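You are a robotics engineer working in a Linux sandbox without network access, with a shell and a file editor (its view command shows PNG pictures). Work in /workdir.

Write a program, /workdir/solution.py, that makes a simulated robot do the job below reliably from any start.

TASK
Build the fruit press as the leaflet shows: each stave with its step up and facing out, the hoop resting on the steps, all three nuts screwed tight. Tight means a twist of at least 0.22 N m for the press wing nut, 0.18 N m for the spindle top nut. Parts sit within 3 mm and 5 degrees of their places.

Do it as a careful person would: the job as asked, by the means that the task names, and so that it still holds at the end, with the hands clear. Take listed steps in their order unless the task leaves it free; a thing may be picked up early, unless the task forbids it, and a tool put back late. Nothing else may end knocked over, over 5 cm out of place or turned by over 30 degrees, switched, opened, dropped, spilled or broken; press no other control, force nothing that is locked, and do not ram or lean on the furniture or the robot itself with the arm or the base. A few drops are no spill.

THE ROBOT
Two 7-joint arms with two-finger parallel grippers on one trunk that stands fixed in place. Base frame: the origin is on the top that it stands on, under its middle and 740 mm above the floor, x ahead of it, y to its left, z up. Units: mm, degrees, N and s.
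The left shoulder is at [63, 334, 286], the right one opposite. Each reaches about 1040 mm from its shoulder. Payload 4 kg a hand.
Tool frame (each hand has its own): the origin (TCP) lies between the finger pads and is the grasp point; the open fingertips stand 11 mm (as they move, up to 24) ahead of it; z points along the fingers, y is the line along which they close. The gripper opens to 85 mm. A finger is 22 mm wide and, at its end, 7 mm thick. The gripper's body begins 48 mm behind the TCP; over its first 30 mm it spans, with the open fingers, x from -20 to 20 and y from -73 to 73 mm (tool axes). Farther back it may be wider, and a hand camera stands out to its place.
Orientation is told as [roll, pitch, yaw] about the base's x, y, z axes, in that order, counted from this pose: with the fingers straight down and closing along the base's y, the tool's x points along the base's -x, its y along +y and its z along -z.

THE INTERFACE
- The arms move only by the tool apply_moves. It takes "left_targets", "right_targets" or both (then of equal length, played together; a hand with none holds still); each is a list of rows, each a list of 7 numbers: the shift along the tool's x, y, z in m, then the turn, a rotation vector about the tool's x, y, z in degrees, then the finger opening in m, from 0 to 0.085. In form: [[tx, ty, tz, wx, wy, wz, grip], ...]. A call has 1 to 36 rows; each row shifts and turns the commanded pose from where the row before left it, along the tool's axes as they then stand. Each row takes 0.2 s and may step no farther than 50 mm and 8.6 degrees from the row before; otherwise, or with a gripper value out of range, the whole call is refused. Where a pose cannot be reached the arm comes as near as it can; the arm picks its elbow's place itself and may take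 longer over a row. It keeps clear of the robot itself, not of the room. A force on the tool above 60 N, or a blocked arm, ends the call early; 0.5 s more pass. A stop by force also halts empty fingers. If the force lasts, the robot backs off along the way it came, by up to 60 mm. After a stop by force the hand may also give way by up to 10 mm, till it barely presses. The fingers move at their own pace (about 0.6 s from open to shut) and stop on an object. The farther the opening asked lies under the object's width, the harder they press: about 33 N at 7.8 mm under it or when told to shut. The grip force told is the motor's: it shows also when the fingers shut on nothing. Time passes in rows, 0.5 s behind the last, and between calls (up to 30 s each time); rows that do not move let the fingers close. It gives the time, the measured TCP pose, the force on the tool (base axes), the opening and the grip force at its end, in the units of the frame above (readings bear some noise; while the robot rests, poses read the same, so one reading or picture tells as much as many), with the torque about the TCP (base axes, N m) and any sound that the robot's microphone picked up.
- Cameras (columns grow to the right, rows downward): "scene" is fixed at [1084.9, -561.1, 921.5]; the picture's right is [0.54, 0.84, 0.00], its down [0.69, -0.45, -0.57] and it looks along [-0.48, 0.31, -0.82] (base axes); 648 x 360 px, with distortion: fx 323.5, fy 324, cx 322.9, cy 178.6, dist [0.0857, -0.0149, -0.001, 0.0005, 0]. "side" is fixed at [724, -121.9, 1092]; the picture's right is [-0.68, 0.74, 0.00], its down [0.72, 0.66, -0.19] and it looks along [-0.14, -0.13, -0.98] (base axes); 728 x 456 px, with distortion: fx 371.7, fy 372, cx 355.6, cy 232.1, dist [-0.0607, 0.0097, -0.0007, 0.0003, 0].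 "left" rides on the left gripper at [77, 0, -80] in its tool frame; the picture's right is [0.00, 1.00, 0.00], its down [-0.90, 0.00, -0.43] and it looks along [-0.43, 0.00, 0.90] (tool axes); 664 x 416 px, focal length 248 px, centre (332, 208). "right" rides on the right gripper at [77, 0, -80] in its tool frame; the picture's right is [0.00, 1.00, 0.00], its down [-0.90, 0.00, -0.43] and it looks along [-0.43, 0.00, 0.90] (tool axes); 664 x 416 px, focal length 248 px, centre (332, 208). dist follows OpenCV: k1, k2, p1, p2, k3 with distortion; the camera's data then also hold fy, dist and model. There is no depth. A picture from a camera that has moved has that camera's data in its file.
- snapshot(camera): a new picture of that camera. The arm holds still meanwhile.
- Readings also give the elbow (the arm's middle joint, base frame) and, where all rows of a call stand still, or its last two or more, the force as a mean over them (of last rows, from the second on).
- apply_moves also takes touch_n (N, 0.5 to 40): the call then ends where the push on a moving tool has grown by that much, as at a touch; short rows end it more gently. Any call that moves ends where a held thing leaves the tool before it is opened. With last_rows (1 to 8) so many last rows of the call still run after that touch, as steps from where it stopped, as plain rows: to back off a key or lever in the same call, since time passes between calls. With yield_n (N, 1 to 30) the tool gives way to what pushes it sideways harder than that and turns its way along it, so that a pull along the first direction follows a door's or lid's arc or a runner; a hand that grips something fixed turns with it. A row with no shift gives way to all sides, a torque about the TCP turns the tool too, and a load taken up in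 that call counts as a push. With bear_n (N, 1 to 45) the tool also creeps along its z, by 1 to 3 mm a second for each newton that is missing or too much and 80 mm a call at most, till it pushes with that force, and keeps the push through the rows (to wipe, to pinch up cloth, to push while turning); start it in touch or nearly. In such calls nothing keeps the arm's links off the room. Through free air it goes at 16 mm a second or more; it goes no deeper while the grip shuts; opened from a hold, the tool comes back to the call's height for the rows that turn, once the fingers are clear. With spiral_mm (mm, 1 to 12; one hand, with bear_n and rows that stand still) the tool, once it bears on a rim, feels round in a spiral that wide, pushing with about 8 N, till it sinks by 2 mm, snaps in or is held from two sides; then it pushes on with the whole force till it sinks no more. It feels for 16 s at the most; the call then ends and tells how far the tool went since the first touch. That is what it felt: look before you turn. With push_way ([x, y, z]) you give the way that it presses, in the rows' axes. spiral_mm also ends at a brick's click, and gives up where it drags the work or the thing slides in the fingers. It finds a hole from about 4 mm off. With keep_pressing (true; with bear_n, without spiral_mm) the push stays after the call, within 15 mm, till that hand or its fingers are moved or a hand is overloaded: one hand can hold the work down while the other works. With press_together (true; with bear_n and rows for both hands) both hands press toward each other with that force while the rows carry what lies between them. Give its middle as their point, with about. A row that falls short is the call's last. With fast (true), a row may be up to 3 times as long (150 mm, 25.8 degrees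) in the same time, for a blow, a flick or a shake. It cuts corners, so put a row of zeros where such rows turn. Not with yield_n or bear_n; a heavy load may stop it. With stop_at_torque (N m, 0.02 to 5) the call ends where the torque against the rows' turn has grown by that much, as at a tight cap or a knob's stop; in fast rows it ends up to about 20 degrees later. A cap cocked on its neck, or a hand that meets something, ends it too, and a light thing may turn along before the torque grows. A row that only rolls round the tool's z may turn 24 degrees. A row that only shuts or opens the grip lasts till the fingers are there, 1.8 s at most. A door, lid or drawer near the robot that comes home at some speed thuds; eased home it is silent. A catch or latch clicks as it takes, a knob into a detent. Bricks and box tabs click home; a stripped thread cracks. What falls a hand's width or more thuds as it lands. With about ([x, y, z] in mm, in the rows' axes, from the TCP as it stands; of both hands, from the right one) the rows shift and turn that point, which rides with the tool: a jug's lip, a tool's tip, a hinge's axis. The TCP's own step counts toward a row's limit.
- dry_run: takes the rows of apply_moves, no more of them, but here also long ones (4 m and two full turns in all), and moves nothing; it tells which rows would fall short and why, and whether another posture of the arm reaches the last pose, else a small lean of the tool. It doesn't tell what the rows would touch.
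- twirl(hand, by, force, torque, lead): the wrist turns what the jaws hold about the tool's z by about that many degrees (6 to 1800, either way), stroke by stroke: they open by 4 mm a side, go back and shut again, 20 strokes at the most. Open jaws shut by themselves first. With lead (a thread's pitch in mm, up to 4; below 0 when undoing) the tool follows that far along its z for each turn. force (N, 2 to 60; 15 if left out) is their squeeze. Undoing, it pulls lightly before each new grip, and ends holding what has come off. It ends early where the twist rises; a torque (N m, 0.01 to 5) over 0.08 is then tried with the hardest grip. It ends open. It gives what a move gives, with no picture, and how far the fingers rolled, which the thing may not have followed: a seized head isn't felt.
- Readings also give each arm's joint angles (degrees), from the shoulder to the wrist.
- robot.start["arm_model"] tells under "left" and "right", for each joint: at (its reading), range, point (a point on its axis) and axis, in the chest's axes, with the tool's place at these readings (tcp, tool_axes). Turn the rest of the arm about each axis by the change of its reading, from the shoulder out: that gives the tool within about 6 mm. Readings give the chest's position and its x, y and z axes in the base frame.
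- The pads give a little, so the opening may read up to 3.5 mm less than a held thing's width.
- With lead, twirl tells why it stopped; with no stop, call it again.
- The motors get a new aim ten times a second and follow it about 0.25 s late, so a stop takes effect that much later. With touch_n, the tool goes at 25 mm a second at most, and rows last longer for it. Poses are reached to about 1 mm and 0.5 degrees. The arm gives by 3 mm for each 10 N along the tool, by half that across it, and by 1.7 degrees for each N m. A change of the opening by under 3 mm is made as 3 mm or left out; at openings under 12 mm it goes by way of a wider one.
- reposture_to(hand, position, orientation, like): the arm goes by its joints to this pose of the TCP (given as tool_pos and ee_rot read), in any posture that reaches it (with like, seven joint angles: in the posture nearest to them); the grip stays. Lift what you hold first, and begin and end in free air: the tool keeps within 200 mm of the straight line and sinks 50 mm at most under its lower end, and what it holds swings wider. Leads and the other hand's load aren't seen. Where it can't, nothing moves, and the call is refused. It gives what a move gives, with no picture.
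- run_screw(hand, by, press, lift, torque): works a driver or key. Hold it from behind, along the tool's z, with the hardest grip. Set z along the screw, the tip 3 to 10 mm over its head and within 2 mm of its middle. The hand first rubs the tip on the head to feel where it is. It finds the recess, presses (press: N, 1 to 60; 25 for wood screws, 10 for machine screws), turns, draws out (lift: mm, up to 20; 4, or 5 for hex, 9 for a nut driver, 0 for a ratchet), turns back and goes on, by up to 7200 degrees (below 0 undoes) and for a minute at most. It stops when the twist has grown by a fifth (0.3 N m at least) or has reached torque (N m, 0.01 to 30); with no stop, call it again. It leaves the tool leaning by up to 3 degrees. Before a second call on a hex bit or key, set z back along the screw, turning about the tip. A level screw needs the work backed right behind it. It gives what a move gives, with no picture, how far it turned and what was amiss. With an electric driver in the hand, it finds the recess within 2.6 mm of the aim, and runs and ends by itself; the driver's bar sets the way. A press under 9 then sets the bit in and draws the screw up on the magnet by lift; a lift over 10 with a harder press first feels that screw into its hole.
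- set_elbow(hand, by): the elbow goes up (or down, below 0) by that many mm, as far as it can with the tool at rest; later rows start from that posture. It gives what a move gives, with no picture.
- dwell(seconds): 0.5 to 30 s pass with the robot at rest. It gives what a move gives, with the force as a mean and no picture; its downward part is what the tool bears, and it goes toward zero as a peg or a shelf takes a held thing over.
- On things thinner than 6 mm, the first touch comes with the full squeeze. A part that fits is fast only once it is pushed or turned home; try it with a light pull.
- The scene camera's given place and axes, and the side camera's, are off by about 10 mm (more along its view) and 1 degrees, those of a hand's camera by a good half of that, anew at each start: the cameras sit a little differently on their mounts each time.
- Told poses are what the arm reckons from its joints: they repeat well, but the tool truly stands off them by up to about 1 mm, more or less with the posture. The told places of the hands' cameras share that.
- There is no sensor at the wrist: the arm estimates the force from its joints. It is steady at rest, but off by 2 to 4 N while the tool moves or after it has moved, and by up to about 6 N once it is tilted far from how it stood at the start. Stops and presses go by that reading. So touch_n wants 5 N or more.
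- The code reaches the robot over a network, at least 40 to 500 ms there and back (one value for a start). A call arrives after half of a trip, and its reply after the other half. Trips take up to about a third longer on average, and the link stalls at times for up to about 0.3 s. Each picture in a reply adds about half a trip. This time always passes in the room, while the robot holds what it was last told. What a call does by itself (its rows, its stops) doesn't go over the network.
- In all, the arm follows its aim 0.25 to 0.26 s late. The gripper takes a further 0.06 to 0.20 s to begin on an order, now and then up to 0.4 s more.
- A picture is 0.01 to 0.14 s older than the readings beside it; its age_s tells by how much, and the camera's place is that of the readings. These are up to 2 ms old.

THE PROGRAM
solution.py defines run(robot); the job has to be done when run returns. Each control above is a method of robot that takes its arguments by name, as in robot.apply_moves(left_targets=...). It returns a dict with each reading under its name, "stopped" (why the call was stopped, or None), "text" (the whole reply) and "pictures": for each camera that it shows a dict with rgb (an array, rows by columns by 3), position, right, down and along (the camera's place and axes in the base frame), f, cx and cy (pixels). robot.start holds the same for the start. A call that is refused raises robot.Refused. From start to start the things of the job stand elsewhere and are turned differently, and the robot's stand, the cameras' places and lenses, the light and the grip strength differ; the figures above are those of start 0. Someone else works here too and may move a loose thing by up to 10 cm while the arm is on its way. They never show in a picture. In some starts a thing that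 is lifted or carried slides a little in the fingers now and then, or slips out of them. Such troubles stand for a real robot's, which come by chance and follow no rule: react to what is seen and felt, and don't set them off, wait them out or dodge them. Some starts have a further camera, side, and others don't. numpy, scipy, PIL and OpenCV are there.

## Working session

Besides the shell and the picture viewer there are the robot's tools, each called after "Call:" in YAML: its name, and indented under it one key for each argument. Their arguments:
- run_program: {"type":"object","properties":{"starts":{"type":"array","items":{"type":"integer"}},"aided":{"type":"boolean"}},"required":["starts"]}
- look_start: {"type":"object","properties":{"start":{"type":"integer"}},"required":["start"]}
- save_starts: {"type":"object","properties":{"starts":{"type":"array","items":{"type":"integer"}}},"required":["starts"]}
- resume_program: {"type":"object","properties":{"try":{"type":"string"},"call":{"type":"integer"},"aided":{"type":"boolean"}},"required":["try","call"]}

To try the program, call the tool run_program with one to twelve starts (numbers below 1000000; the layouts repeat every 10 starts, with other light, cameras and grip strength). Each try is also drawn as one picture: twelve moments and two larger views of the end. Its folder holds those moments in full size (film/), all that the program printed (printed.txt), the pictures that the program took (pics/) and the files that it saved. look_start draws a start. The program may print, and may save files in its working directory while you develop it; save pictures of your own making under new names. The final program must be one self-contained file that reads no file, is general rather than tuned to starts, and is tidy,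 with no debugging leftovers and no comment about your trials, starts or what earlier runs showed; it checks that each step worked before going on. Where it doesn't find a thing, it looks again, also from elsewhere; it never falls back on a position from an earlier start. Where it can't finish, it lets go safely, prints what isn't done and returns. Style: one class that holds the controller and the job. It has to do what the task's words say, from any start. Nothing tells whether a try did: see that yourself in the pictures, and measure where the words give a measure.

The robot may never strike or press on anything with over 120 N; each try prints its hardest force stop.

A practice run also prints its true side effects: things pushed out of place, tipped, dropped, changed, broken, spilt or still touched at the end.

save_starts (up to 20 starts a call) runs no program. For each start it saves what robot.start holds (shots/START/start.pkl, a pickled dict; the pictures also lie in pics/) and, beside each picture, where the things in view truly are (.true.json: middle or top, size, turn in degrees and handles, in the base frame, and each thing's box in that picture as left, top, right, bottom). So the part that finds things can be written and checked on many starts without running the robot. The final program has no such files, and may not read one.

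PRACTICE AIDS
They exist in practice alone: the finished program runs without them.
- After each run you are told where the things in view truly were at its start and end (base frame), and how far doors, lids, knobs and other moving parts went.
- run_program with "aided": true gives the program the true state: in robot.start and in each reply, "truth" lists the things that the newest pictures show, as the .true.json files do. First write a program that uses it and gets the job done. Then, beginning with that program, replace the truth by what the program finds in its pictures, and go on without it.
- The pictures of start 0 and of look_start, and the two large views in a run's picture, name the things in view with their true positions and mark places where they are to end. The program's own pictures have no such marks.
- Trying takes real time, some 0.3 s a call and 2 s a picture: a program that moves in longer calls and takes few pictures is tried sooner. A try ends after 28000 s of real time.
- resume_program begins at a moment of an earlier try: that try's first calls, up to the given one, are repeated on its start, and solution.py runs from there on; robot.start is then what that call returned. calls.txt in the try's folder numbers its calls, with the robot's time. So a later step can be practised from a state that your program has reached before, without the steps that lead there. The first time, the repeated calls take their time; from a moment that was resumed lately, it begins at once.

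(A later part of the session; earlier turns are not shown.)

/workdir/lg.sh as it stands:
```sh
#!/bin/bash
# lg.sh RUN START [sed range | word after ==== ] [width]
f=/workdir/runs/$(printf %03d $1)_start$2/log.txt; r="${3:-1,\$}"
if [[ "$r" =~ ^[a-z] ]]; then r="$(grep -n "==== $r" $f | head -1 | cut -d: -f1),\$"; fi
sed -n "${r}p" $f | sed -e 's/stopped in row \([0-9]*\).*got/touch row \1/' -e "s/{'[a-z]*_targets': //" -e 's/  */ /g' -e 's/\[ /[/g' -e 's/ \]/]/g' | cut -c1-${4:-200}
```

View /tmp/o.png

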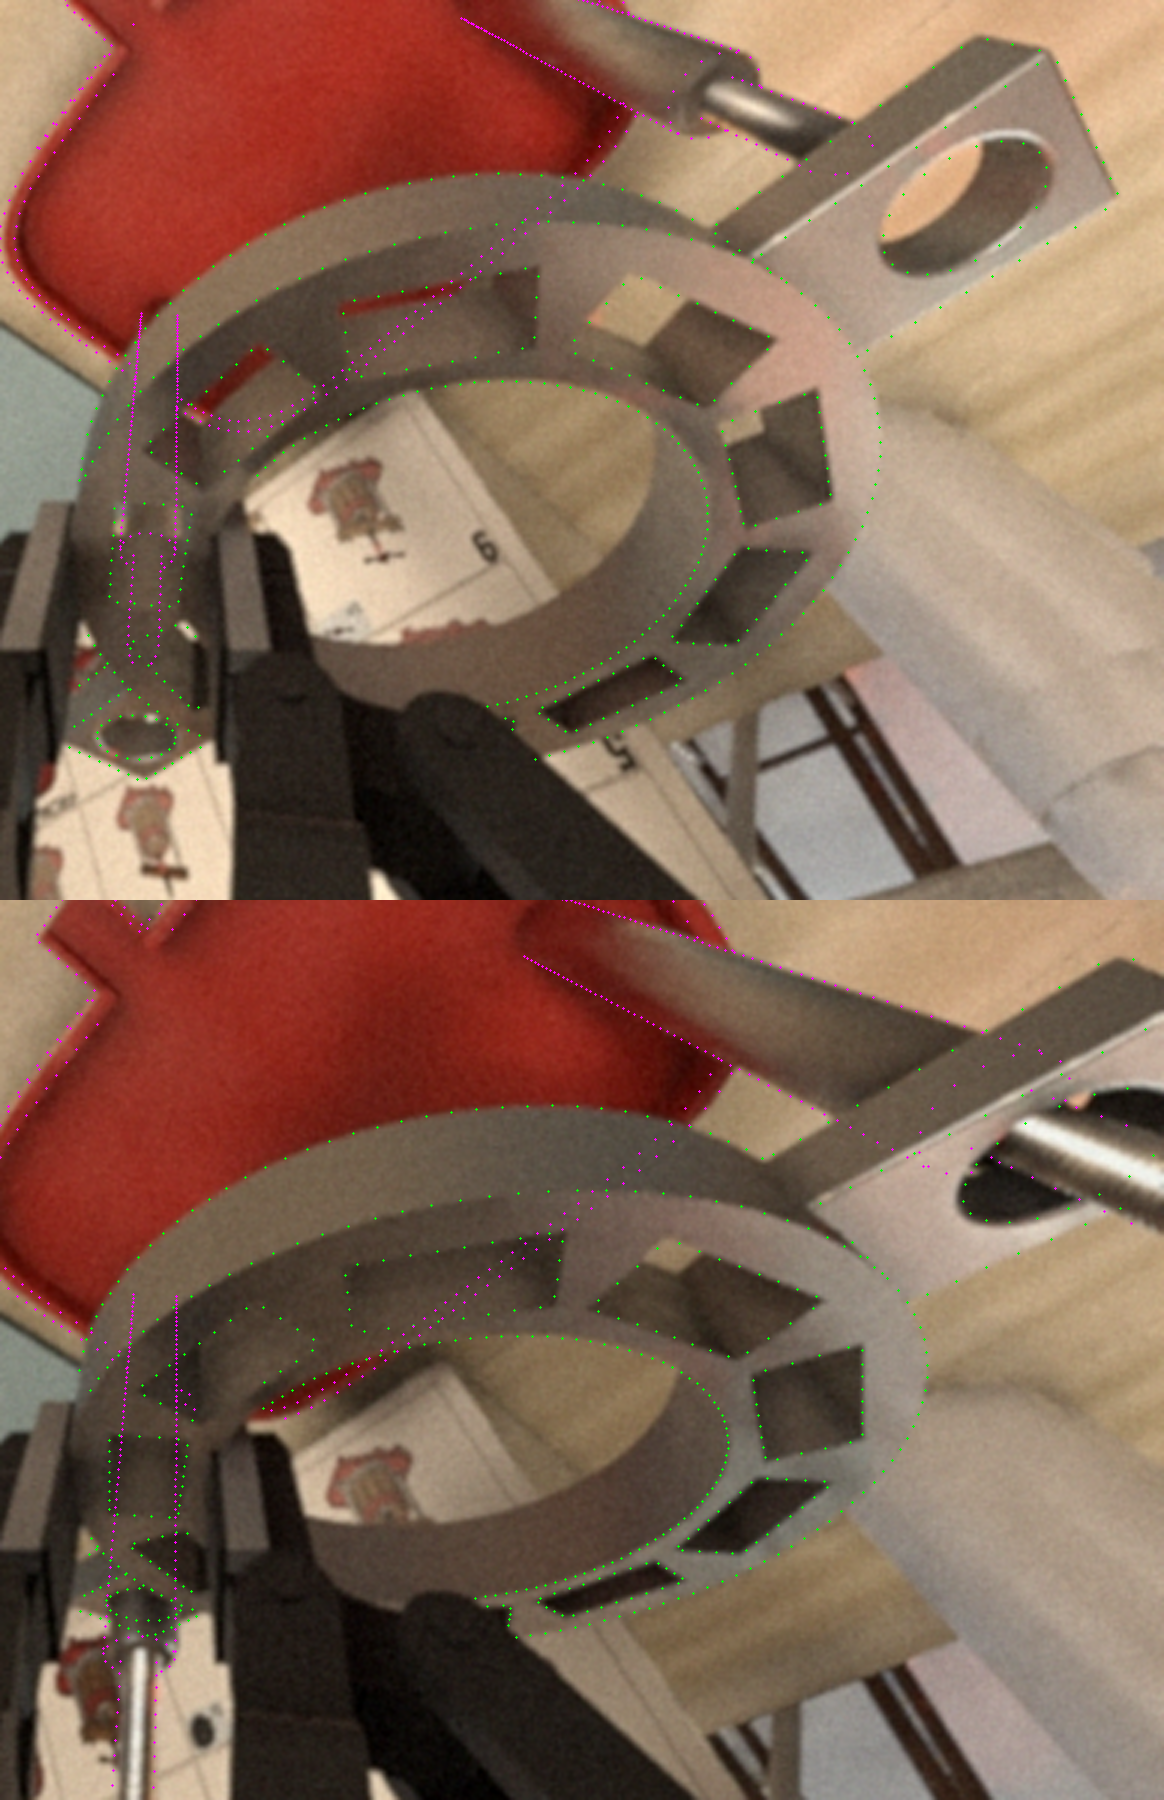

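```bash
cd /workdir && cat fake.py; ./lg.sh 24 78 wing 190 | grep -v "snap v\|match " | grep -n "PLAN\|Setback\|EXAMINED\|====" | head -40
```

```text
"""kinematics-only stand-in for the robot with perfect sight, to catch mistakes before a try"""
import sys, pickle, os, re, numpy as np
os.makedirs('/tmp/fake',exist_ok=True); os.chdir('/tmp/fake')
sys.path.insert(0,'/workdir'); import solution as S
from solution import *
class Fake:
    Refused=ValueError; width=20
    def __init__(s,n):
        s.start=pickle.load(open(f'/workdir/shots/{n}/start.pkl','rb')); s.r=dict(s.start)
        s.arm={h:S.make_arm(s.start,h) for h in S.HANDS}; s.q={h:np.array(s.start[h+'_joint angles']) for h in S.HANDS}
        s.T={h:S.arm_chain(s.arm[h],s.q[h][None])[0][0] for h in S.HANDS}; s.t=0
    def reply(s,text=''):
        r=dict(s.r); r['text']=text; r['clock']=round(s.t,1); r['stopped']=None
        for h in S.HANDS:
            T=S.arm_chain(s.arm[h],s.q[h][None])[0][0]; r[h+'_tool_pos']=T[:3,3].tolist(); r[h+'_joint angles']=s.q[h].tolist()
            r[h+'_ee_rot']=Rotation.from_matrix((T@S.DOWN)[:3,:3]).as_euler('xyz',degrees=True).tolist()
        return r
    def apply_moves(s,**k):
        for h in S.HANDS:
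            rows=k.get(h+'_targets',[]); assert len(rows)<=36
            for r in rows:
                assert np.linalg.norm(r[:3])<=.05 and (np.linalg.norm(r[3:6])<=8.6 or (abs(r[5])<=24 and np.abs(r[:5]).max()<1e-6)) and 0<=r[6]<=.085,r
                s.T[h]=s.T[h]@S.shift(*np.array(r[:3])*1000)@S.turn(r[3:6]); s.q[h]=S.follow(s.arm[h],s.q[h][None],s.T[h][None],3)[0]; on=r[6]*1000<s.width-3
                s.r[h+'_finger_gap']=s.width if on else r[6]*1000; s.r[h+'_finger_force']=33 if on else 0; s.t+=.2
                if S.leeway(s.arm[h],s.q[h][None])[0]<0: print('   !! leeway',s.q[h])
        s.t+=.7; return s.reply()
    def twirl(s,**k): return s.reply('rose to the torque asked for')
    def reposture_to(s,hand,position,orientation,like):
        s.T[hand]=S.shift(*position)@S.turn(S.Z,orientation[2])@S.turn(S.Y,orientation[1])@S.turn(S.X,orientation[0])@S.DOWN; s.q[hand]=S.follow(s.arm[hand],np.array([like]),s.T[hand][None],6)[0]; return s.reply()
    def snapshot(s,camera):
        P=dict(s.start['pictures'][camera])
        C=s.T[camera]@S.CAMERA; P.update(position=C[:3,3],right=C[:3,0],down=C[:3,1],along=C[:3,2],rgb=P['rgb']*0)
        return {'pictures':{camera:P},'text':'','stopped':None}
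class Seer(Dev):
    def calibrate(s,views): s.place_all(s.fixtures)
    def find_fixtures(s,views,*a): pass
    def find_parts(s,views,*a):
        if s.ring.pose is None: s.place_all([p for p in s.parts if not p.carrier])
    def place_all(s,things):
        for t in things:
            s.set_pose(t,s.world[t.name].pop(0)); t.leads=[t.pose]
    def grasp(s,at,grip): s.robot.width=grip.width; return super().grasp(at,grip)
    def set_fingers(s,o):
        r=super().set_fingers(o); return r
    def let_go(s,*a): super().let_go(*a); s.robot.width=0
    def land(s,b): s.slide(s.carry_to(lifted(s.base.pose@b,7))); return True
    def wedge_tight(s,nut): s.robot.width=27; return super().wedge_tight(nut)
    def screw(s,nut): super().screw(nut); s.robot.width=0
def fit(s,T,*a,**k): return Record(pose=T,share=.6,count=100)
def match(thing,s,point,*a): return Record(pose=thing.pose,share=.1,count=100)
def search(s,poses,*a): return Record(pose=poses[0],share=.1,count=100)
S.fit,S.match,S.search=fit,match,search; S.weighed=lambda p,r,*a: r
def parse(text):
    w={}
    for m in re.finditer(r'\n   ([a-z ]+) \[(.*?)\] rpy \[(.*?)\]',text):
        T=shift(*eval(m.group(2))); T[:3,:3]=Rotation.from_euler('xyz',eval(m.group(3)),degrees=True).as_matrix(); w.setdefault(m.group(1),[]).append(T)
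    return w
if __name__=='__main__':
    n=int(sys.argv[1]); d=Seer(Fake(n)); d.world=parse(open(f'/workdir/worlds/{n}.txt').read()); d.build()
1:==== wing nut: call 333, t784.4, real 1499 s, cpu 151 s, 226 MB
6:EXAMINED wing nut True [459.6, -359.6, 8.8] rpy [87.9, -1.7, -104.8]
7:PLAN wing nut right final False score -13.8 w42 grip [0.0, -18.4, 19.5] rpy [90.0, 90.0, 0.0] tilt 3->72 to [429.9, 50.9, 2.7] rpy [-18.0, -0.0, -60.0] 6.5s
23:Setback with the wing nut: found no clear way for the hand.
36:EXAMINED wing nut True [460.2, -357.0, 8.6] rpy [89.4, -18.8, -105.2]
37:PLAN wing nut right final False score -21.5 w17.2 grip [3.9, 22.1, 8.6] rpy [-90.0, 0.0, -10.0] tilt 9->10 to [258.6, -190.1, 26.3] rpy [90.0, 0.0, 90.0] 32.3s
62:EXAMINED wing nut True [258.6, -190.5, 24.6] rpy [90.8, -4.7, 90.0]
63:PLAN wing nut right final False score -7.1 w42 grip [0.0, 15.4, 21.1] rpy [0.0, 70.0, 90.0] tilt 21->52 to [369.9, 50.9, 2.7] rpy [18.0, 0.0, -120.0] 10.3s
84:EXAMINED wing nut True [372.1, 49.8, 0.0] rpy [0.0, 0.0, 61.2]
85:PLAN wing nut right final True score 4.5 w42 grip [0.0, 0.0, 28.9] rpy [0.0, 0.0, 90.0] tilt 0->0 to [467.9, -169.5, 186.0] rpy [0.0, 0.0, 0.3] 2.1s
146:==== wing nut: call 450, t1178.5, real 2422 s, cpu 223 s, 274 MB
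151:EXAMINED wing nut True [398.9, -141.0, 17.1] rpy [-100.4, -40.6, -150.7]
152:PLAN wing nut right final False score 0.6 w22.0R grip [9.8, -16.9, 1.2] rpy [118.3, -44.9, 3.5] tilt 20->20 to [386.3, 60.1, 18.1] rpy [-100.4, -40.6, -150.7] 15.4s
160:Setback with the wing nut: found no clear way for the hand.
161:PLAN wing nut right final False score 0.6 w36.0R grip [12.8, -21.3, 8.0] rpy [-130.7, -47.2, -115.1] tilt 20->20 to [386.3, 60.1, 18.1] rpy [-100.4, -40.6, -150.7] 15.9s
183:EXAMINED wing nut True [387.4, 47.2, 13.3] rpy [-121.7, -0.0, -122.0]
184:PLAN wing nut right final False score -22.6 w42 grip [0.0, 17.3, 5.5] rpy [180.0, -60.0, 90.0] tilt 2->30 to [374.2, -260.2, 26.3] rpy [90.0, 0.0, -90.0] 21.6s
203:EXAMINED wing nut True [374.5, -260.7, 24.3] rpy [90.0, 0.0, -90.3]
204:PLAN wing nut left final False score -11.4 w42 grip [0.0, 14.2, 23.7] rpy [0.0, -60.0, -90.0] tilt 30->42 to [370.0, 51.0, 2.7] rpy [18.0, 0.0, 180.0] 5.6s
230:EXAMINED wing nut True [369.3, 48.5, 0.0] rpy [0.0, -0.0, -0.7]
231:PLAN wing nut right final True score -0.6 w42 grip [0.0, 0.0, 28.9] rpy [0.0, 0.0, -90.0] tilt 0->0 to [632.0, -168.7, 186.0] rpy [0.0, 0.0, 0.2] 1.7s
283:EXAMINED wing nut True [632.4, -169.0, 192.0] rpy [-0.0, -0.0, 65.0]
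324:==== bar: call 598, t1628.7, real 3350 s, cpu 315 s, 274 MB
329:EXAMINED bar True [238.1, -347.8, 13.6] rpy [-12.8, -9.9, 55.6]
330:PLAN bar left final True score -5.9 w27.6 grip [5.7, 0.0, 27.2] rpy [0.0, 15.0, 0.0] tilt 14->15 to [549.8, -168.3, 230.5] rpy [0.0, 0.0, -179.9] 0.2s
340:Setback with the bar: found no clear way for the hand.
341:PLAN bar left final True score -0.9 w27.6 grip [-5.7, 0.0, 27.2] rpy [0.0, -15.0, 0.0] tilt 14->15 to [549.8, -168.3, 230.5] rpy [0.0, 0.0, 0.1] 0.3s
371:==== top nut: call 629, t1701.9, real 3474 s, cpu 330 s, 274 MB
377:EXAMINED top nut True [872.6, -363.4, 8.0] rpy [-0.0, -0.0, -0.0]
378:PLAN top nut right final False score -5.0 w27 grip [-11.5, 0.0, 30.9] rpy [0.0, -30.0, 0.0] tilt 30->30 to [449.5, 50.5, 0.0] rpy [0.0, 0.0, 120.0] 6.9s
400:EXAMINED top nut True [451.0, 49.2, 0.6] rpy [3.5, -0.8, 179.8]
401:PLAN top nut right final True score 4.5 w27 grip [0.0, 0.0, 29.0] rpy [0.0, 0.0, 0.0] tilt 4->0 to [549.5, -169.5, 242.5] rpy [0.0, 0.0, 59.9] 4.2s
460:EXAMINED top nut True [550.2, -169.0, 242.5] rpy [-0.0, 0.0, 6.9]
464:==== end 1956.8 real 4244 cpu 349
```

```bash
cd /workdir && for s in 72 73 75; do echo "--- $s"; ./lg.sh 24 $s wing 175 | grep "PLAN\|Setback\|EXAMINED\|====" | sed 's/stopped in row.*//' | head -42; done
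```

```text
--- 72
==== wing nut: call 307, t652.8, real 1239 s, cpu 139 s, 224 MB
EXAMINED wing nut True [141.1, -273.2, 15.9] rpy [89.4, -23.9, -49.5]
PLAN wing nut left final False score -1.4 w30.0R grip [15.5, 20.9, 13.9] rpy [159.8, -58.9, 83.5] tilt 30->30 to [465.9, 59.7, 16.0] rpy [89.4, -23.9, -4.5] 25.3s
Setback with the wing nut: found no clear way for the hand.
PLAN wing nut left final False score -0.7 w22.0R grip [12.2, 20.5, 4.6] rpy [-106.1, -54.3, -12.5] tilt 10->10 to [472.7, 56.2, 11.0] rpy [89.4, -23.9, -49.5] 16.5s
Setback with the wing nut: found no clear way for the hand.
PLAN wing nut left final False score -0.8 w28.0R grip [16.4, 20.8, 8.9] rpy [-172.1, 50.3, -107.8] tilt 40->40 to [457.4, 43.3, 11.0] rpy [89.4, -23.9, 130.5] 15.8s
Setback with the wing nut: found no clear way for the hand.
PLAN wing nut left final False score -2.0 w22.0R grip [6.3, 22.1, -1.6] rpy [102.2, 39.7, 162.2] tilt 10->10 to [472.7, 56.2, 11.0] rpy [89.4, -23.9, -49.5] 12.0s
Setback with the wing nut: found no clear way for the hand.
EXAMINED wing nut True [402.9, -332.0, 16.6] rpy [89.4, -12.1, -106.5]
PLAN wing nut left final PUSH score 5.4 w0 grip [6.6, 20.0, 35.0] rpy [-48.8, -52.1, -40.8] tilt 24->24 to [450.9, -332.0, 16.6] rpy [89.4, -12.1, -106.5] 26.8s
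Setback with the wing nut: it leans otherwise than it seemed to.
PLAN wing nut left final False score -28.0 w11 grip [0.0, 28.1, 5.5] rpy [90.0, 0.0, 180.0] tilt 19->0 to [317.6, -168.6, 26.3] rpy [90.0, 0.0, -87.9] 32.3s
EXAMINED wing nut True [316.7, -169.1, 24.2] rpy [90.0, 0.0, -88.3]
PLAN wing nut left final False score -10.4 w42 grip [0.0, -14.2, 23.7] rpy [0.0, 60.0, -90.0] tilt 30->60 to [465.1, 49.8, 0.0] rpy [0.0, 0.0, -30.0] 10.8s
EXAMINED wing nut True [464.7, 50.2, 0.0] rpy [0.0, 0.0, 149.6]
PLAN wing nut right final True score -0.3 w42 grip [0.0, 0.0, 28.9] rpy [0.0, 0.0, -90.0] tilt 0->0 to [483.4, -183.2, 186.0] rpy [0.0, 0.0, -4.9] 2.1s
==== wing nut: call 488, t1262.1, real 2490 s, cpu 315 s, 304 MB
EXAMINED wing nut True [140.9, -273.4, 15.0] rpy [90.2, -24.8, -49.7]
PLAN wing nut left final False score -0.4 w30.0R grip [15.8, 20.7, 13.6] rpy [159.9, -58.2, 82.5] tilt 30->30 to [465.6, 59.8, 16.5] rpy [90.2, -24.8, -4.7] 9.4s
EXAMINED wing nut True [470.3, 55.4, 13.2] rpy [121.4, 0.4, -48.0]
PLAN wing nut left final False score -22.4 w42 grip [0.0, 17.3, 5.5] rpy [180.0, -60.0, 90.0] tilt 1->30 to [255.1, -171.4, 26.3] rpy [90.0, 0.0, 92.1] 26.7s
Setback with the wing nut: the hand was stopped on its way (
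EXAMINED wing nut True [434.3, 4.0, 13.2] rpy [121.5, 0.2, -81.7]
PLAN wing nut left final False score -22.5 w42 grip [0.0, 17.3, 5.5] rpy [180.0, 60.0, -90.0] tilt 1->30 to [255.1, -171.4, 26.3] rpy [90.0, 0.0, 92.1] 27.9s
EXAMINED wing nut True [253.3, -170.7, 23.3] rpy [88.9, 2.5, 91.9]
PLAN wing nut left final False score -10.8 w42 grip [0.0, 16.0, 24.7] rpy [0.0, 60.0, 90.0] tilt 29->60 to [464.8, 49.8, 0.0] rpy [0.0, 0.0, 150.0] 8.5s
EXAMINED wing nut True [464.7, 49.6, 0.0] rpy [-0.0, 0.0, 149.1]
PLAN wing nut right final True score -0.3 w42 grip [0.0, 0.0, 28.9] rpy [0.0, 0.0, -90.0] tilt 0->0 to [646.5, -197.5, 186.0] rpy [0.0, 0.0, -5.1] 1.8s
==== bar: call 609, t1655.7, real 3329 s, cpu 418 s, 304 MB
EXAMINED bar True [258.7, -349.9, 8.0] rpy [-0.0, 0.0, 35.8]
PLAN bar right final False score -13.2 w27.6 grip [0.0, 14.9, 30.2] rpy [0.0, -30.0, -90.0] tilt 30->30 to [464.7, 49.7, -0.0] rpy [0.0, 0.0, 0.0] 0.6s
EXAMINED bar True [465.8, 49.3, 0.0] rpy [-0.0, -0.0, 0.3]
PLAN bar right final True score 3.1 w27.6 grip [0.0, 0.0, 25.9] rpy [0.0, 0.0, 0.0] tilt 0->0 to [564.7, -190.3, 230.5] rpy [0.0, 0.0, 174.5] 0.2s
Setback with the bar: the hand was stopped on its way (
EXAMINED bar True [469.6, 47.7, 0.0] rpy [0.0, -0.0, 3.2]
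PLAN bar right final True score 1.9 w27.6 grip [0.0, 0.0, 25.9] rpy [0.0, 0.0, 0.0] tilt 0->0 to [564.7, -190.3, 230.5] rpy [0.0, 0.0, -5.5] 0.2s
==== top nut: call 662, t1769.4, real 3496 s, cpu 437 s, 304 MB
EXAMINED top nut True [982.9, -214.4, 6.5] rpy [46.2, -2.6, 90.9]
PLAN top nut right final False score -32.9 w27 grip [24.0, 0.0, 11.8] rpy [180.0, 75.0, 180.0] tilt 65->15 to [464.2, 49.3, 13.6] rpy [-30.0, -90.0, 0.0] 43.2s
EXAMINED top nut True [463.1, 47.3, 13.5] rpy [89.1, 4.3, -119.2]
--- 73
==== wing nut: call 274, t574.4, real 1154 s, cpu 121 s, 225 MB
EXAMINED wing nut True [366.3, -343.2, 8.0] rpy [-0.0, -0.0, 175.3]
PLAN wing nut right final False score -3.2 w42 grip [0.0, 2.3, 28.7] rpy [0.0, -10.0, -90.0] tilt 10->10 to [375.3, 40.8, 0.0] rpy [0.0, 0.0, -90.0] 6.1s
EXAMINED wing nut True [376.0, 39.6, 0.0] rpy [0.0, 0.0, 89.8]
PLAN wing nut right final True score 4.4 w42 grip [0.0, 0.0, 28.9] rpy [0.0, 0.0, -90.0] tilt 0->0 to [473.4, -158.3, 186.0] rpy [0.0, 0.0, -0.6] 2.5s
EXAMINED wing nut True [472.5, -158.4, 188.9] rpy [-0.0, -0.0, 70.8]
EXAMINED wing nut True [472.6, -158.3, 188.1] rpy [0.0, -0.0, 14.9]
EXAMINED wing nut True [472.1, -158.1, 186.4] rpy [0.0, 0.0, 28.6]
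==== wing nut: call 434, t918.6, real 1966 s, cpu 160 s, 225 MB
EXAMINED wing nut True [126.1, -213.4, 15.0] rpy [128.5, 0.2, -93.4]
PLAN wing nut left final False score -22.3 w42 grip [0.0, 15.3, 2.7] rpy [180.0, -50.0, 90.0] tilt 2->40 to [360.6, -267.6, 26.3] rpy [90.0, 0.0, 85.0] 40.8s
Setback with the wing nut: the hand was stopped on its way (out of reach).
PLAN wing nut left final False score -27.3 w42 grip [0.0, 15.3, 2.7] rpy [180.0, 50.0, -90.0] tilt 2->40 to [360.6, -267.6, 26.3] rpy [90.0, 0.0, 85.0] 27.3s
Setback with the wing nut: the hand was stopped on its way (out of reach).
PLAN wing nut left final False score -1.2 w18.0R grip [-4.2, 19.5, -6.9] rpy [-164.6, -13.0, 87.2] tilt 40->40 to [360.0, 47.0, 16.0] rpy [128.5, 0.2, -48.4] 12.6s
Setback with the wing nut: the fingers did not get hold of it.
EXAMINED wing nut True [128.1, -208.3, 15.1] rpy [129.1, -0.0, -74.1]
PLAN wing nut left final False score -0.9 w16.0R grip [0.2, 15.4, -14.2] rpy [-177.6, 0.9, -88.0] tilt 50->50 to [370.4, 35.0, 21.1] rpy [129.1, -0.0, 150.9] 12.3s
Setback with the wing nut: the fingers did not get hold of it.
EXAMINED wing nut True [129.4, -208.3, 15.5] rpy [-130.2, -0.5, 105.0]
PLAN wing nut right final PUSH score -0.5 w0 grip [-14.6, -2.7, -27.3] rpy [-177.7, 4.6, 50.0] tilt 48->48 to [92.6, -177.4, 15.5] rpy [-130.2, -0.5, 105.0] 5.7s
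EXAMINED wing nut True [100.6, -193.3, 13.2] rpy [121.3, 1.0, -73.0]
PLAN wing nut left final False score -25.2 w42 grip [0.0, 20.1, 8.4] rpy [180.0, -50.0, 90.0] tilt 9->40 to [360.6, -267.6, 26.3] rpy [90.0, 0.0, 85.0] 21.4s
EXAMINED wing nut True [359.7, -266.9, 24.5] rpy [94.2, 14.0, 85.3]
PLAN wing nut right final False score -20.7 w42 grip [0.0, 20.1, 18.6] rpy [0.0, 70.0, 90.0] tilt 28->52 to [374.2, 41.8, 2.7] rpy [18.0, 0.0, 60.0] 9.5s
EXAMINED wing nut True [375.7, 43.3, 0.0] rpy [-0.0, -0.0, 59.4]
PLAN wing nut right final True score 4.4 w42 grip [0.0, 0.0, 28.9] rpy [0.0, 0.0, -90.0] tilt 0->0 to [636.2, -158.9, 186.0] rpy [0.0, 0.0, -0.5] 1.7s
EXAMINED wing nut True [631.9, -164.2, 189.3] rpy [-0.0, -0.0, 38.5]
EXAMINED wing nut True [632.6, -164.1, 188.6] rpy [-0.0, 0.0, -33.9]
==== bar: call 682, t1606.7, real 3261 s, cpu 334 s, 291 MB
EXAMINED bar True [257.5, -333.6, 17.9] rpy [-0.0, 0.0, 174.9]
PLAN bar right final True score -1.1 w27.6 grip [-5.7, 0.0, 27.2] rpy [0.0, -15.0, 0.0] tilt 15->15 to [550.2, -157.4, 230.5] rpy [0.0, 0.0, -3.8] 0.3s
==== top nut: call 702, t1644.4, real 3323 s, cpu 340 s, 291 MB
EXAMINED top nut True [952.3, -146.6, 8.0] rpy [0.0, -0.0, -0.0]
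PLAN top nut right final False score -6.7 w27 grip [-7.8, 0.0, 28.7] rpy [0.0, -45.0, 0.0] tilt 45->45 to [471.7, 62.0, 0.0] rpy [0.0, 0.0, -30.0] 3.3s
EXAMINED top nut True [469.7, 63.4, 0.0] rpy [-0.0, -0.0, 60.3]
PLAN top nut right final True score 4.7 w27 grip [0.0, 0.0, 29.0] rpy [0.0, 0.0, 0.0] tilt 0->0 to [551.7, -158.0, 242.5] rpy [0.0, 0.0, 55.9] 4.4s
EXAMINED top nut True [552.0, -158.1, 245.1] rpy [-0.0, 0.0, -5.6]
EXAMINED top nut True [552.0, -157.5, 242.6] rpy [2.5, 1.8, -61.7]
==== end 1935.4 real 4142 cpu 360
--- 75
==== wing nut: call 278, t540.7, real 1131 s, cpu 128 s, 224 MB
EXAMINED wing nut True [136.5, -339.4, 16.8] rpy [91.2, -17.5, 80.1]
PLAN wing nut right final False score -1.2 w26.0R grip [18.3, 21.0, 17.8] rpy [-0.5, 42.0, 60.7] tilt 50->50 to [361.0, 50.2, 9.8] rpy [91.2, -17.5, -99.9] 12.0s
Setback with the wing nut: the fingers did not get hold of it.
EXAMINED wing nut True [148.4, -334.9, 16.6] rpy [89.1, -18.3, 23.7]
PLAN wing nut left final False score -32.1 w11 grip [11.7, 24.8, 5.5] rpy [90.0, 0.0, 140.0] tilt 22->40 to [213.8, -185.8, 26.3] rpy [90.0, 0.0, 89.1] 33.5s
Setback with the wing nut: found no clear way for the hand.
PLAN wing nut left final False score -0.8 w34.0R grip [12.9, 17.6, 8.1] rpy [107.8, -21.3, 118.5] tilt 40->40 to [347.1, 61.0, 9.6] rpy [89.1, -18.3, 23.7] 23.2s
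Setback with the wing nut: found no clear way for the hand.
PLAN wing nut left final False score -35.9 w11 grip [11.7, 24.8, 5.5] rpy [90.0, 0.0, 140.0] tilt 22->40 to [213.8, -185.8, 26.3] rpy [90.0, 0.0, 89.1] 38.0s
Setback with the wing nut: found no clear way for the hand.
EXAMINED wing nut True [129.5, -256.2, 13.2] rpy [121.0, -0.3, -69.5]
Setback with the wing nut: no grip brings it to its place.
EXAMINED wing nut True [148.7, -335.4, 16.6] rpy [89.1, -18.4, 23.9]
EXAMINED wing nut True [148.7, -335.4, 16.6] rpy [89.1, -18.4, 23.9]
PLAN wing nut left final False score -38.5 w11 grip [11.7, 24.8, 5.5] rpy [90.0, 0.0, 140.0] tilt 22->40 to [213.8, -185.8, 26.3] rpy [90.0, 0.0, 89.1] 33.8s
EXAMINED wing nut True [213.6, -185.6, 24.3] rpy [89.2, 3.7, 88.5]
PLAN wing nut left final False score -7.2 w42 grip [0.0, 14.2, 23.7] rpy [0.0, -60.0, -90.0] tilt 29->42 to [371.1, 51.8, 2.7] rpy [18.0, 0.0, 120.0] 9.0s
EXAMINED wing nut True [370.5, 51.0, 0.0] rpy [0.0, 0.0, 116.8]
PLAN wing nut left final True score 3.2 w42 grip [0.0, 0.0, 28.9] rpy [0.0, 0.0, -90.0] tilt 0->0 to [469.1, -168.0, 186.0] rpy [0.0, 0.0, -90.1] 2.2s
==== wing nut: call 462, t1161.7, real 2411 s, cpu 340 s, 294 MB
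EXAMINED wing nut True [128.9, -256.3, 13.2] rpy [121.2, 0.0, -69.7]
PLAN wing nut left final False score -1.0 w16.0R grip [0.1, 21.1, -5.5] rpy [179.3, -18.8, 90.6] tilt 40->40 to [374.3, 58.8, 19.2] rpy [121.2, 0.0, -24.7] 57.8s
Setback with the wing nut: the fingers did not get hold of it.
EXAMINED wing nut True [131.6, -256.0, 13.2] rpy [121.4, -0.8, -72.5]
PLAN wing nut left final False score -1.8 w22.0R grip [-7.1, 23.0, -5.7] rpy [-164.9, 25.2, -66.7] tilt 30->30 to [366.8, 43.5, 14.2] rpy [121.4, -0.8, 152.5] 9.6s
Setback with the wing nut: the fingers did not get hold of it.
EXAMINED wing nut True [131.8, -258.9, 8.6] rpy [89.8, -18.2, -21.5]
PLAN wing nut left final False score -0.9 w14.0R grip [0.2, 26.0, 4.0] rpy [97.1, -5.4, 142.4] tilt 20->20 to [374.4, 60.4, 9.6] rpy [89.8, -18.2, -21.5] 10.6s
EXAMINED wing nut True [375.7, 60.0, 8.7] rpy [90.7, -17.9, -19.4]
PLAN wing nut left final False score -30.9 w11 grip [14.0, 22.9, 5.5] rpy [90.0, 0.0, 140.0] tilt 22->40 to [216.6, -185.3, 26.3] rpy [90.0, 0.0, 89.6] 22.4s
EXAMINED wing nut True [216.8, -176.5, 27.0] rpy [-91.1, -22.7, -92.6]
PLAN wing nut left final False score -15.8 w42 grip [0.0, 18.7, 22.3] rpy [0.0, 70.0, 90.0] tilt 31->52 to [370.7, 51.1, 2.7] rpy [18.0, 0.0, 150.0] 6.3s
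EXAMINED wing nut True [368.9, 50.4, 0.0] rpy [-0.0, 0.0, 150.9]
PLAN wing nut right final True score -0.6 w42 grip [0.0, 0.0, 28.9] rpy [0.0, 0.0, 90.0] tilt 0->0 to [632.7, -169.3, 186.0] rpy [0.0, 0.0, -0.3] 1.6s
EXAMINED wing nut True [631.7, -168.6, 192.3] rpy [0.0, -0.0, 24.5]
EXAMINED wing nut True [632.1, -167.9, 186.0] rpy [0.0, 0.0, 173.1]
==== bar: call 665, t1670.7, real 3514 s, cpu 486 s, 294 MB
EXAMINED bar True [321.7, -394.3, 13.4] rpy [90.0, -0.0, 156.8]
PLAN bar right final False score -13.9 w27.6 grip [0.0, 19.6, 26.5] rpy [0.0, 45.0, 90.0] tilt 45->45 to [370.2, 51.8, -0.0] rpy [0.0, 0.0, -120.0] 0.6s
EXAMINED bar True [369.8, 50.2, -0.0] rpy [-0.0, 0.0, -120.4]
PLAN bar right final True score 2.7 w27.6 grip [0.0, 0.0, 25.9] rpy [0.0, 0.0, 0.0] tilt 0->0 to [550.2, -168.2, 230.5] rpy [0.0, 0.0, 179.6] 0.2s
```

```bash
cd /workdir && ls && wc -l src/*.py && cat mk.sh && cat lg.sh && cat /tmp/p1.py
```

```text
__pycache__
ba.py
base.py
cov.py
cov2.py
dev.py
exp
fake.py
harness.py
harness_old.py
kin.py
lg.sh
mk.sh
mounts19.pkl
mounts_pads.pkl
mounts_true.pkl
nuts0.pkl
pics
runs
shots
solution.py
src
src_old1
src_old2
src_old3
src_old4
src_old5
src_old6
src_old7
start0
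sum22.py
t1.py
t10.py
t11.py
t12.py
t13.py
t14.py
t15.py
t16.py
t17.py
t18.py
t19.py
t2.py
t20.py
t21.py
t22.py
t23.py
t24.py
t25.py
t26.py
t27.py
t28.py
t29.py
t3.py
t30.py
t31.py
t32.py
t33.py
t34.py
t35.py
t36.py
t37.py
t38.py
t39.py
t4.py
t40.py
t41.py
t42.py
t43.py
t44.py
t45.py
t46.py
t47.py
t48.py
t49.py
t5.py
t50.py
t51.py
t52.py
t53.py
t54.py
t55.py
t56.py
t57.py
t58.py
t59.py
t6.py
t60.py
t61.py
t62.py
t63.py
t64.py
t65.py
t7.py
t8.py
t9.py
tool.py
util.py
v
worlds
   331 src/a_geometry.py
   105 src/b_parts.py
   286 src/c_vision.py
   213 src/d_arm.py
   196 src/d_grips.py
  1044 src/e_control.py
     4 src/z_run.py
  2179 total
#!/bin/bash
# mk.sh        -> final solution.py ; mk.sh dev [experiment.py] -> with logging harness
cd /workdir
if [ -n "$1" ]; then cat src/[a-y]_*.py harness.py $2 > solution.py; else cat src/*.py > solution.py; fi
python -c "import ast;ast.parse(open('/workdir/solution.py').read())"
#!/bin/bash
# lg.sh RUN START [sed range | word after ==== ] [width]
f=/workdir/runs/$(printf %03d $1)_start$2/log.txt; r="${3:-1,\$}"
if [[ "$r" =~ ^[a-z] ]]; then r="$(grep -n "==== $r" $f | head -1 | cut -d: -f1),\$"; fi
sed -n "${r}p" $f | sed -e 's/stopped in row \([0-9]*\).*got/touch row \1/' -e "s/{'[a-z]*_targets': //" -e 's/  */ /g' -e 's/\[ /[/g' -e 's/ \]/]/g' | cut -c1-${4:-200}
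import re
def sub(f,a,b):
    s=open('/workdir/src/'+f).read(); assert s.count(a)==1,(f,a,s.count(a)); open('/workdir/src/'+f,'w').write(s.replace(a,b))
def func(f,name,new,indent=''):
    s=open('/workdir/src/'+f).read()
    m=re.search(r'^'+indent+r'def '+name+r'\(.*?(?=\n\n+'+(indent+r'(?:def |# -|@)' if indent else r'\S')+r'|\Z)',s,re.S|re.M); assert m,name
    open('/workdir/src/'+f,'w').write(s[:m.start()]+new.strip('\n')+s[m.end():] + ('\n' if m.end()==len(s) else ''))
def meth(name,new): func('e_control.py',name,new,'    ')
```

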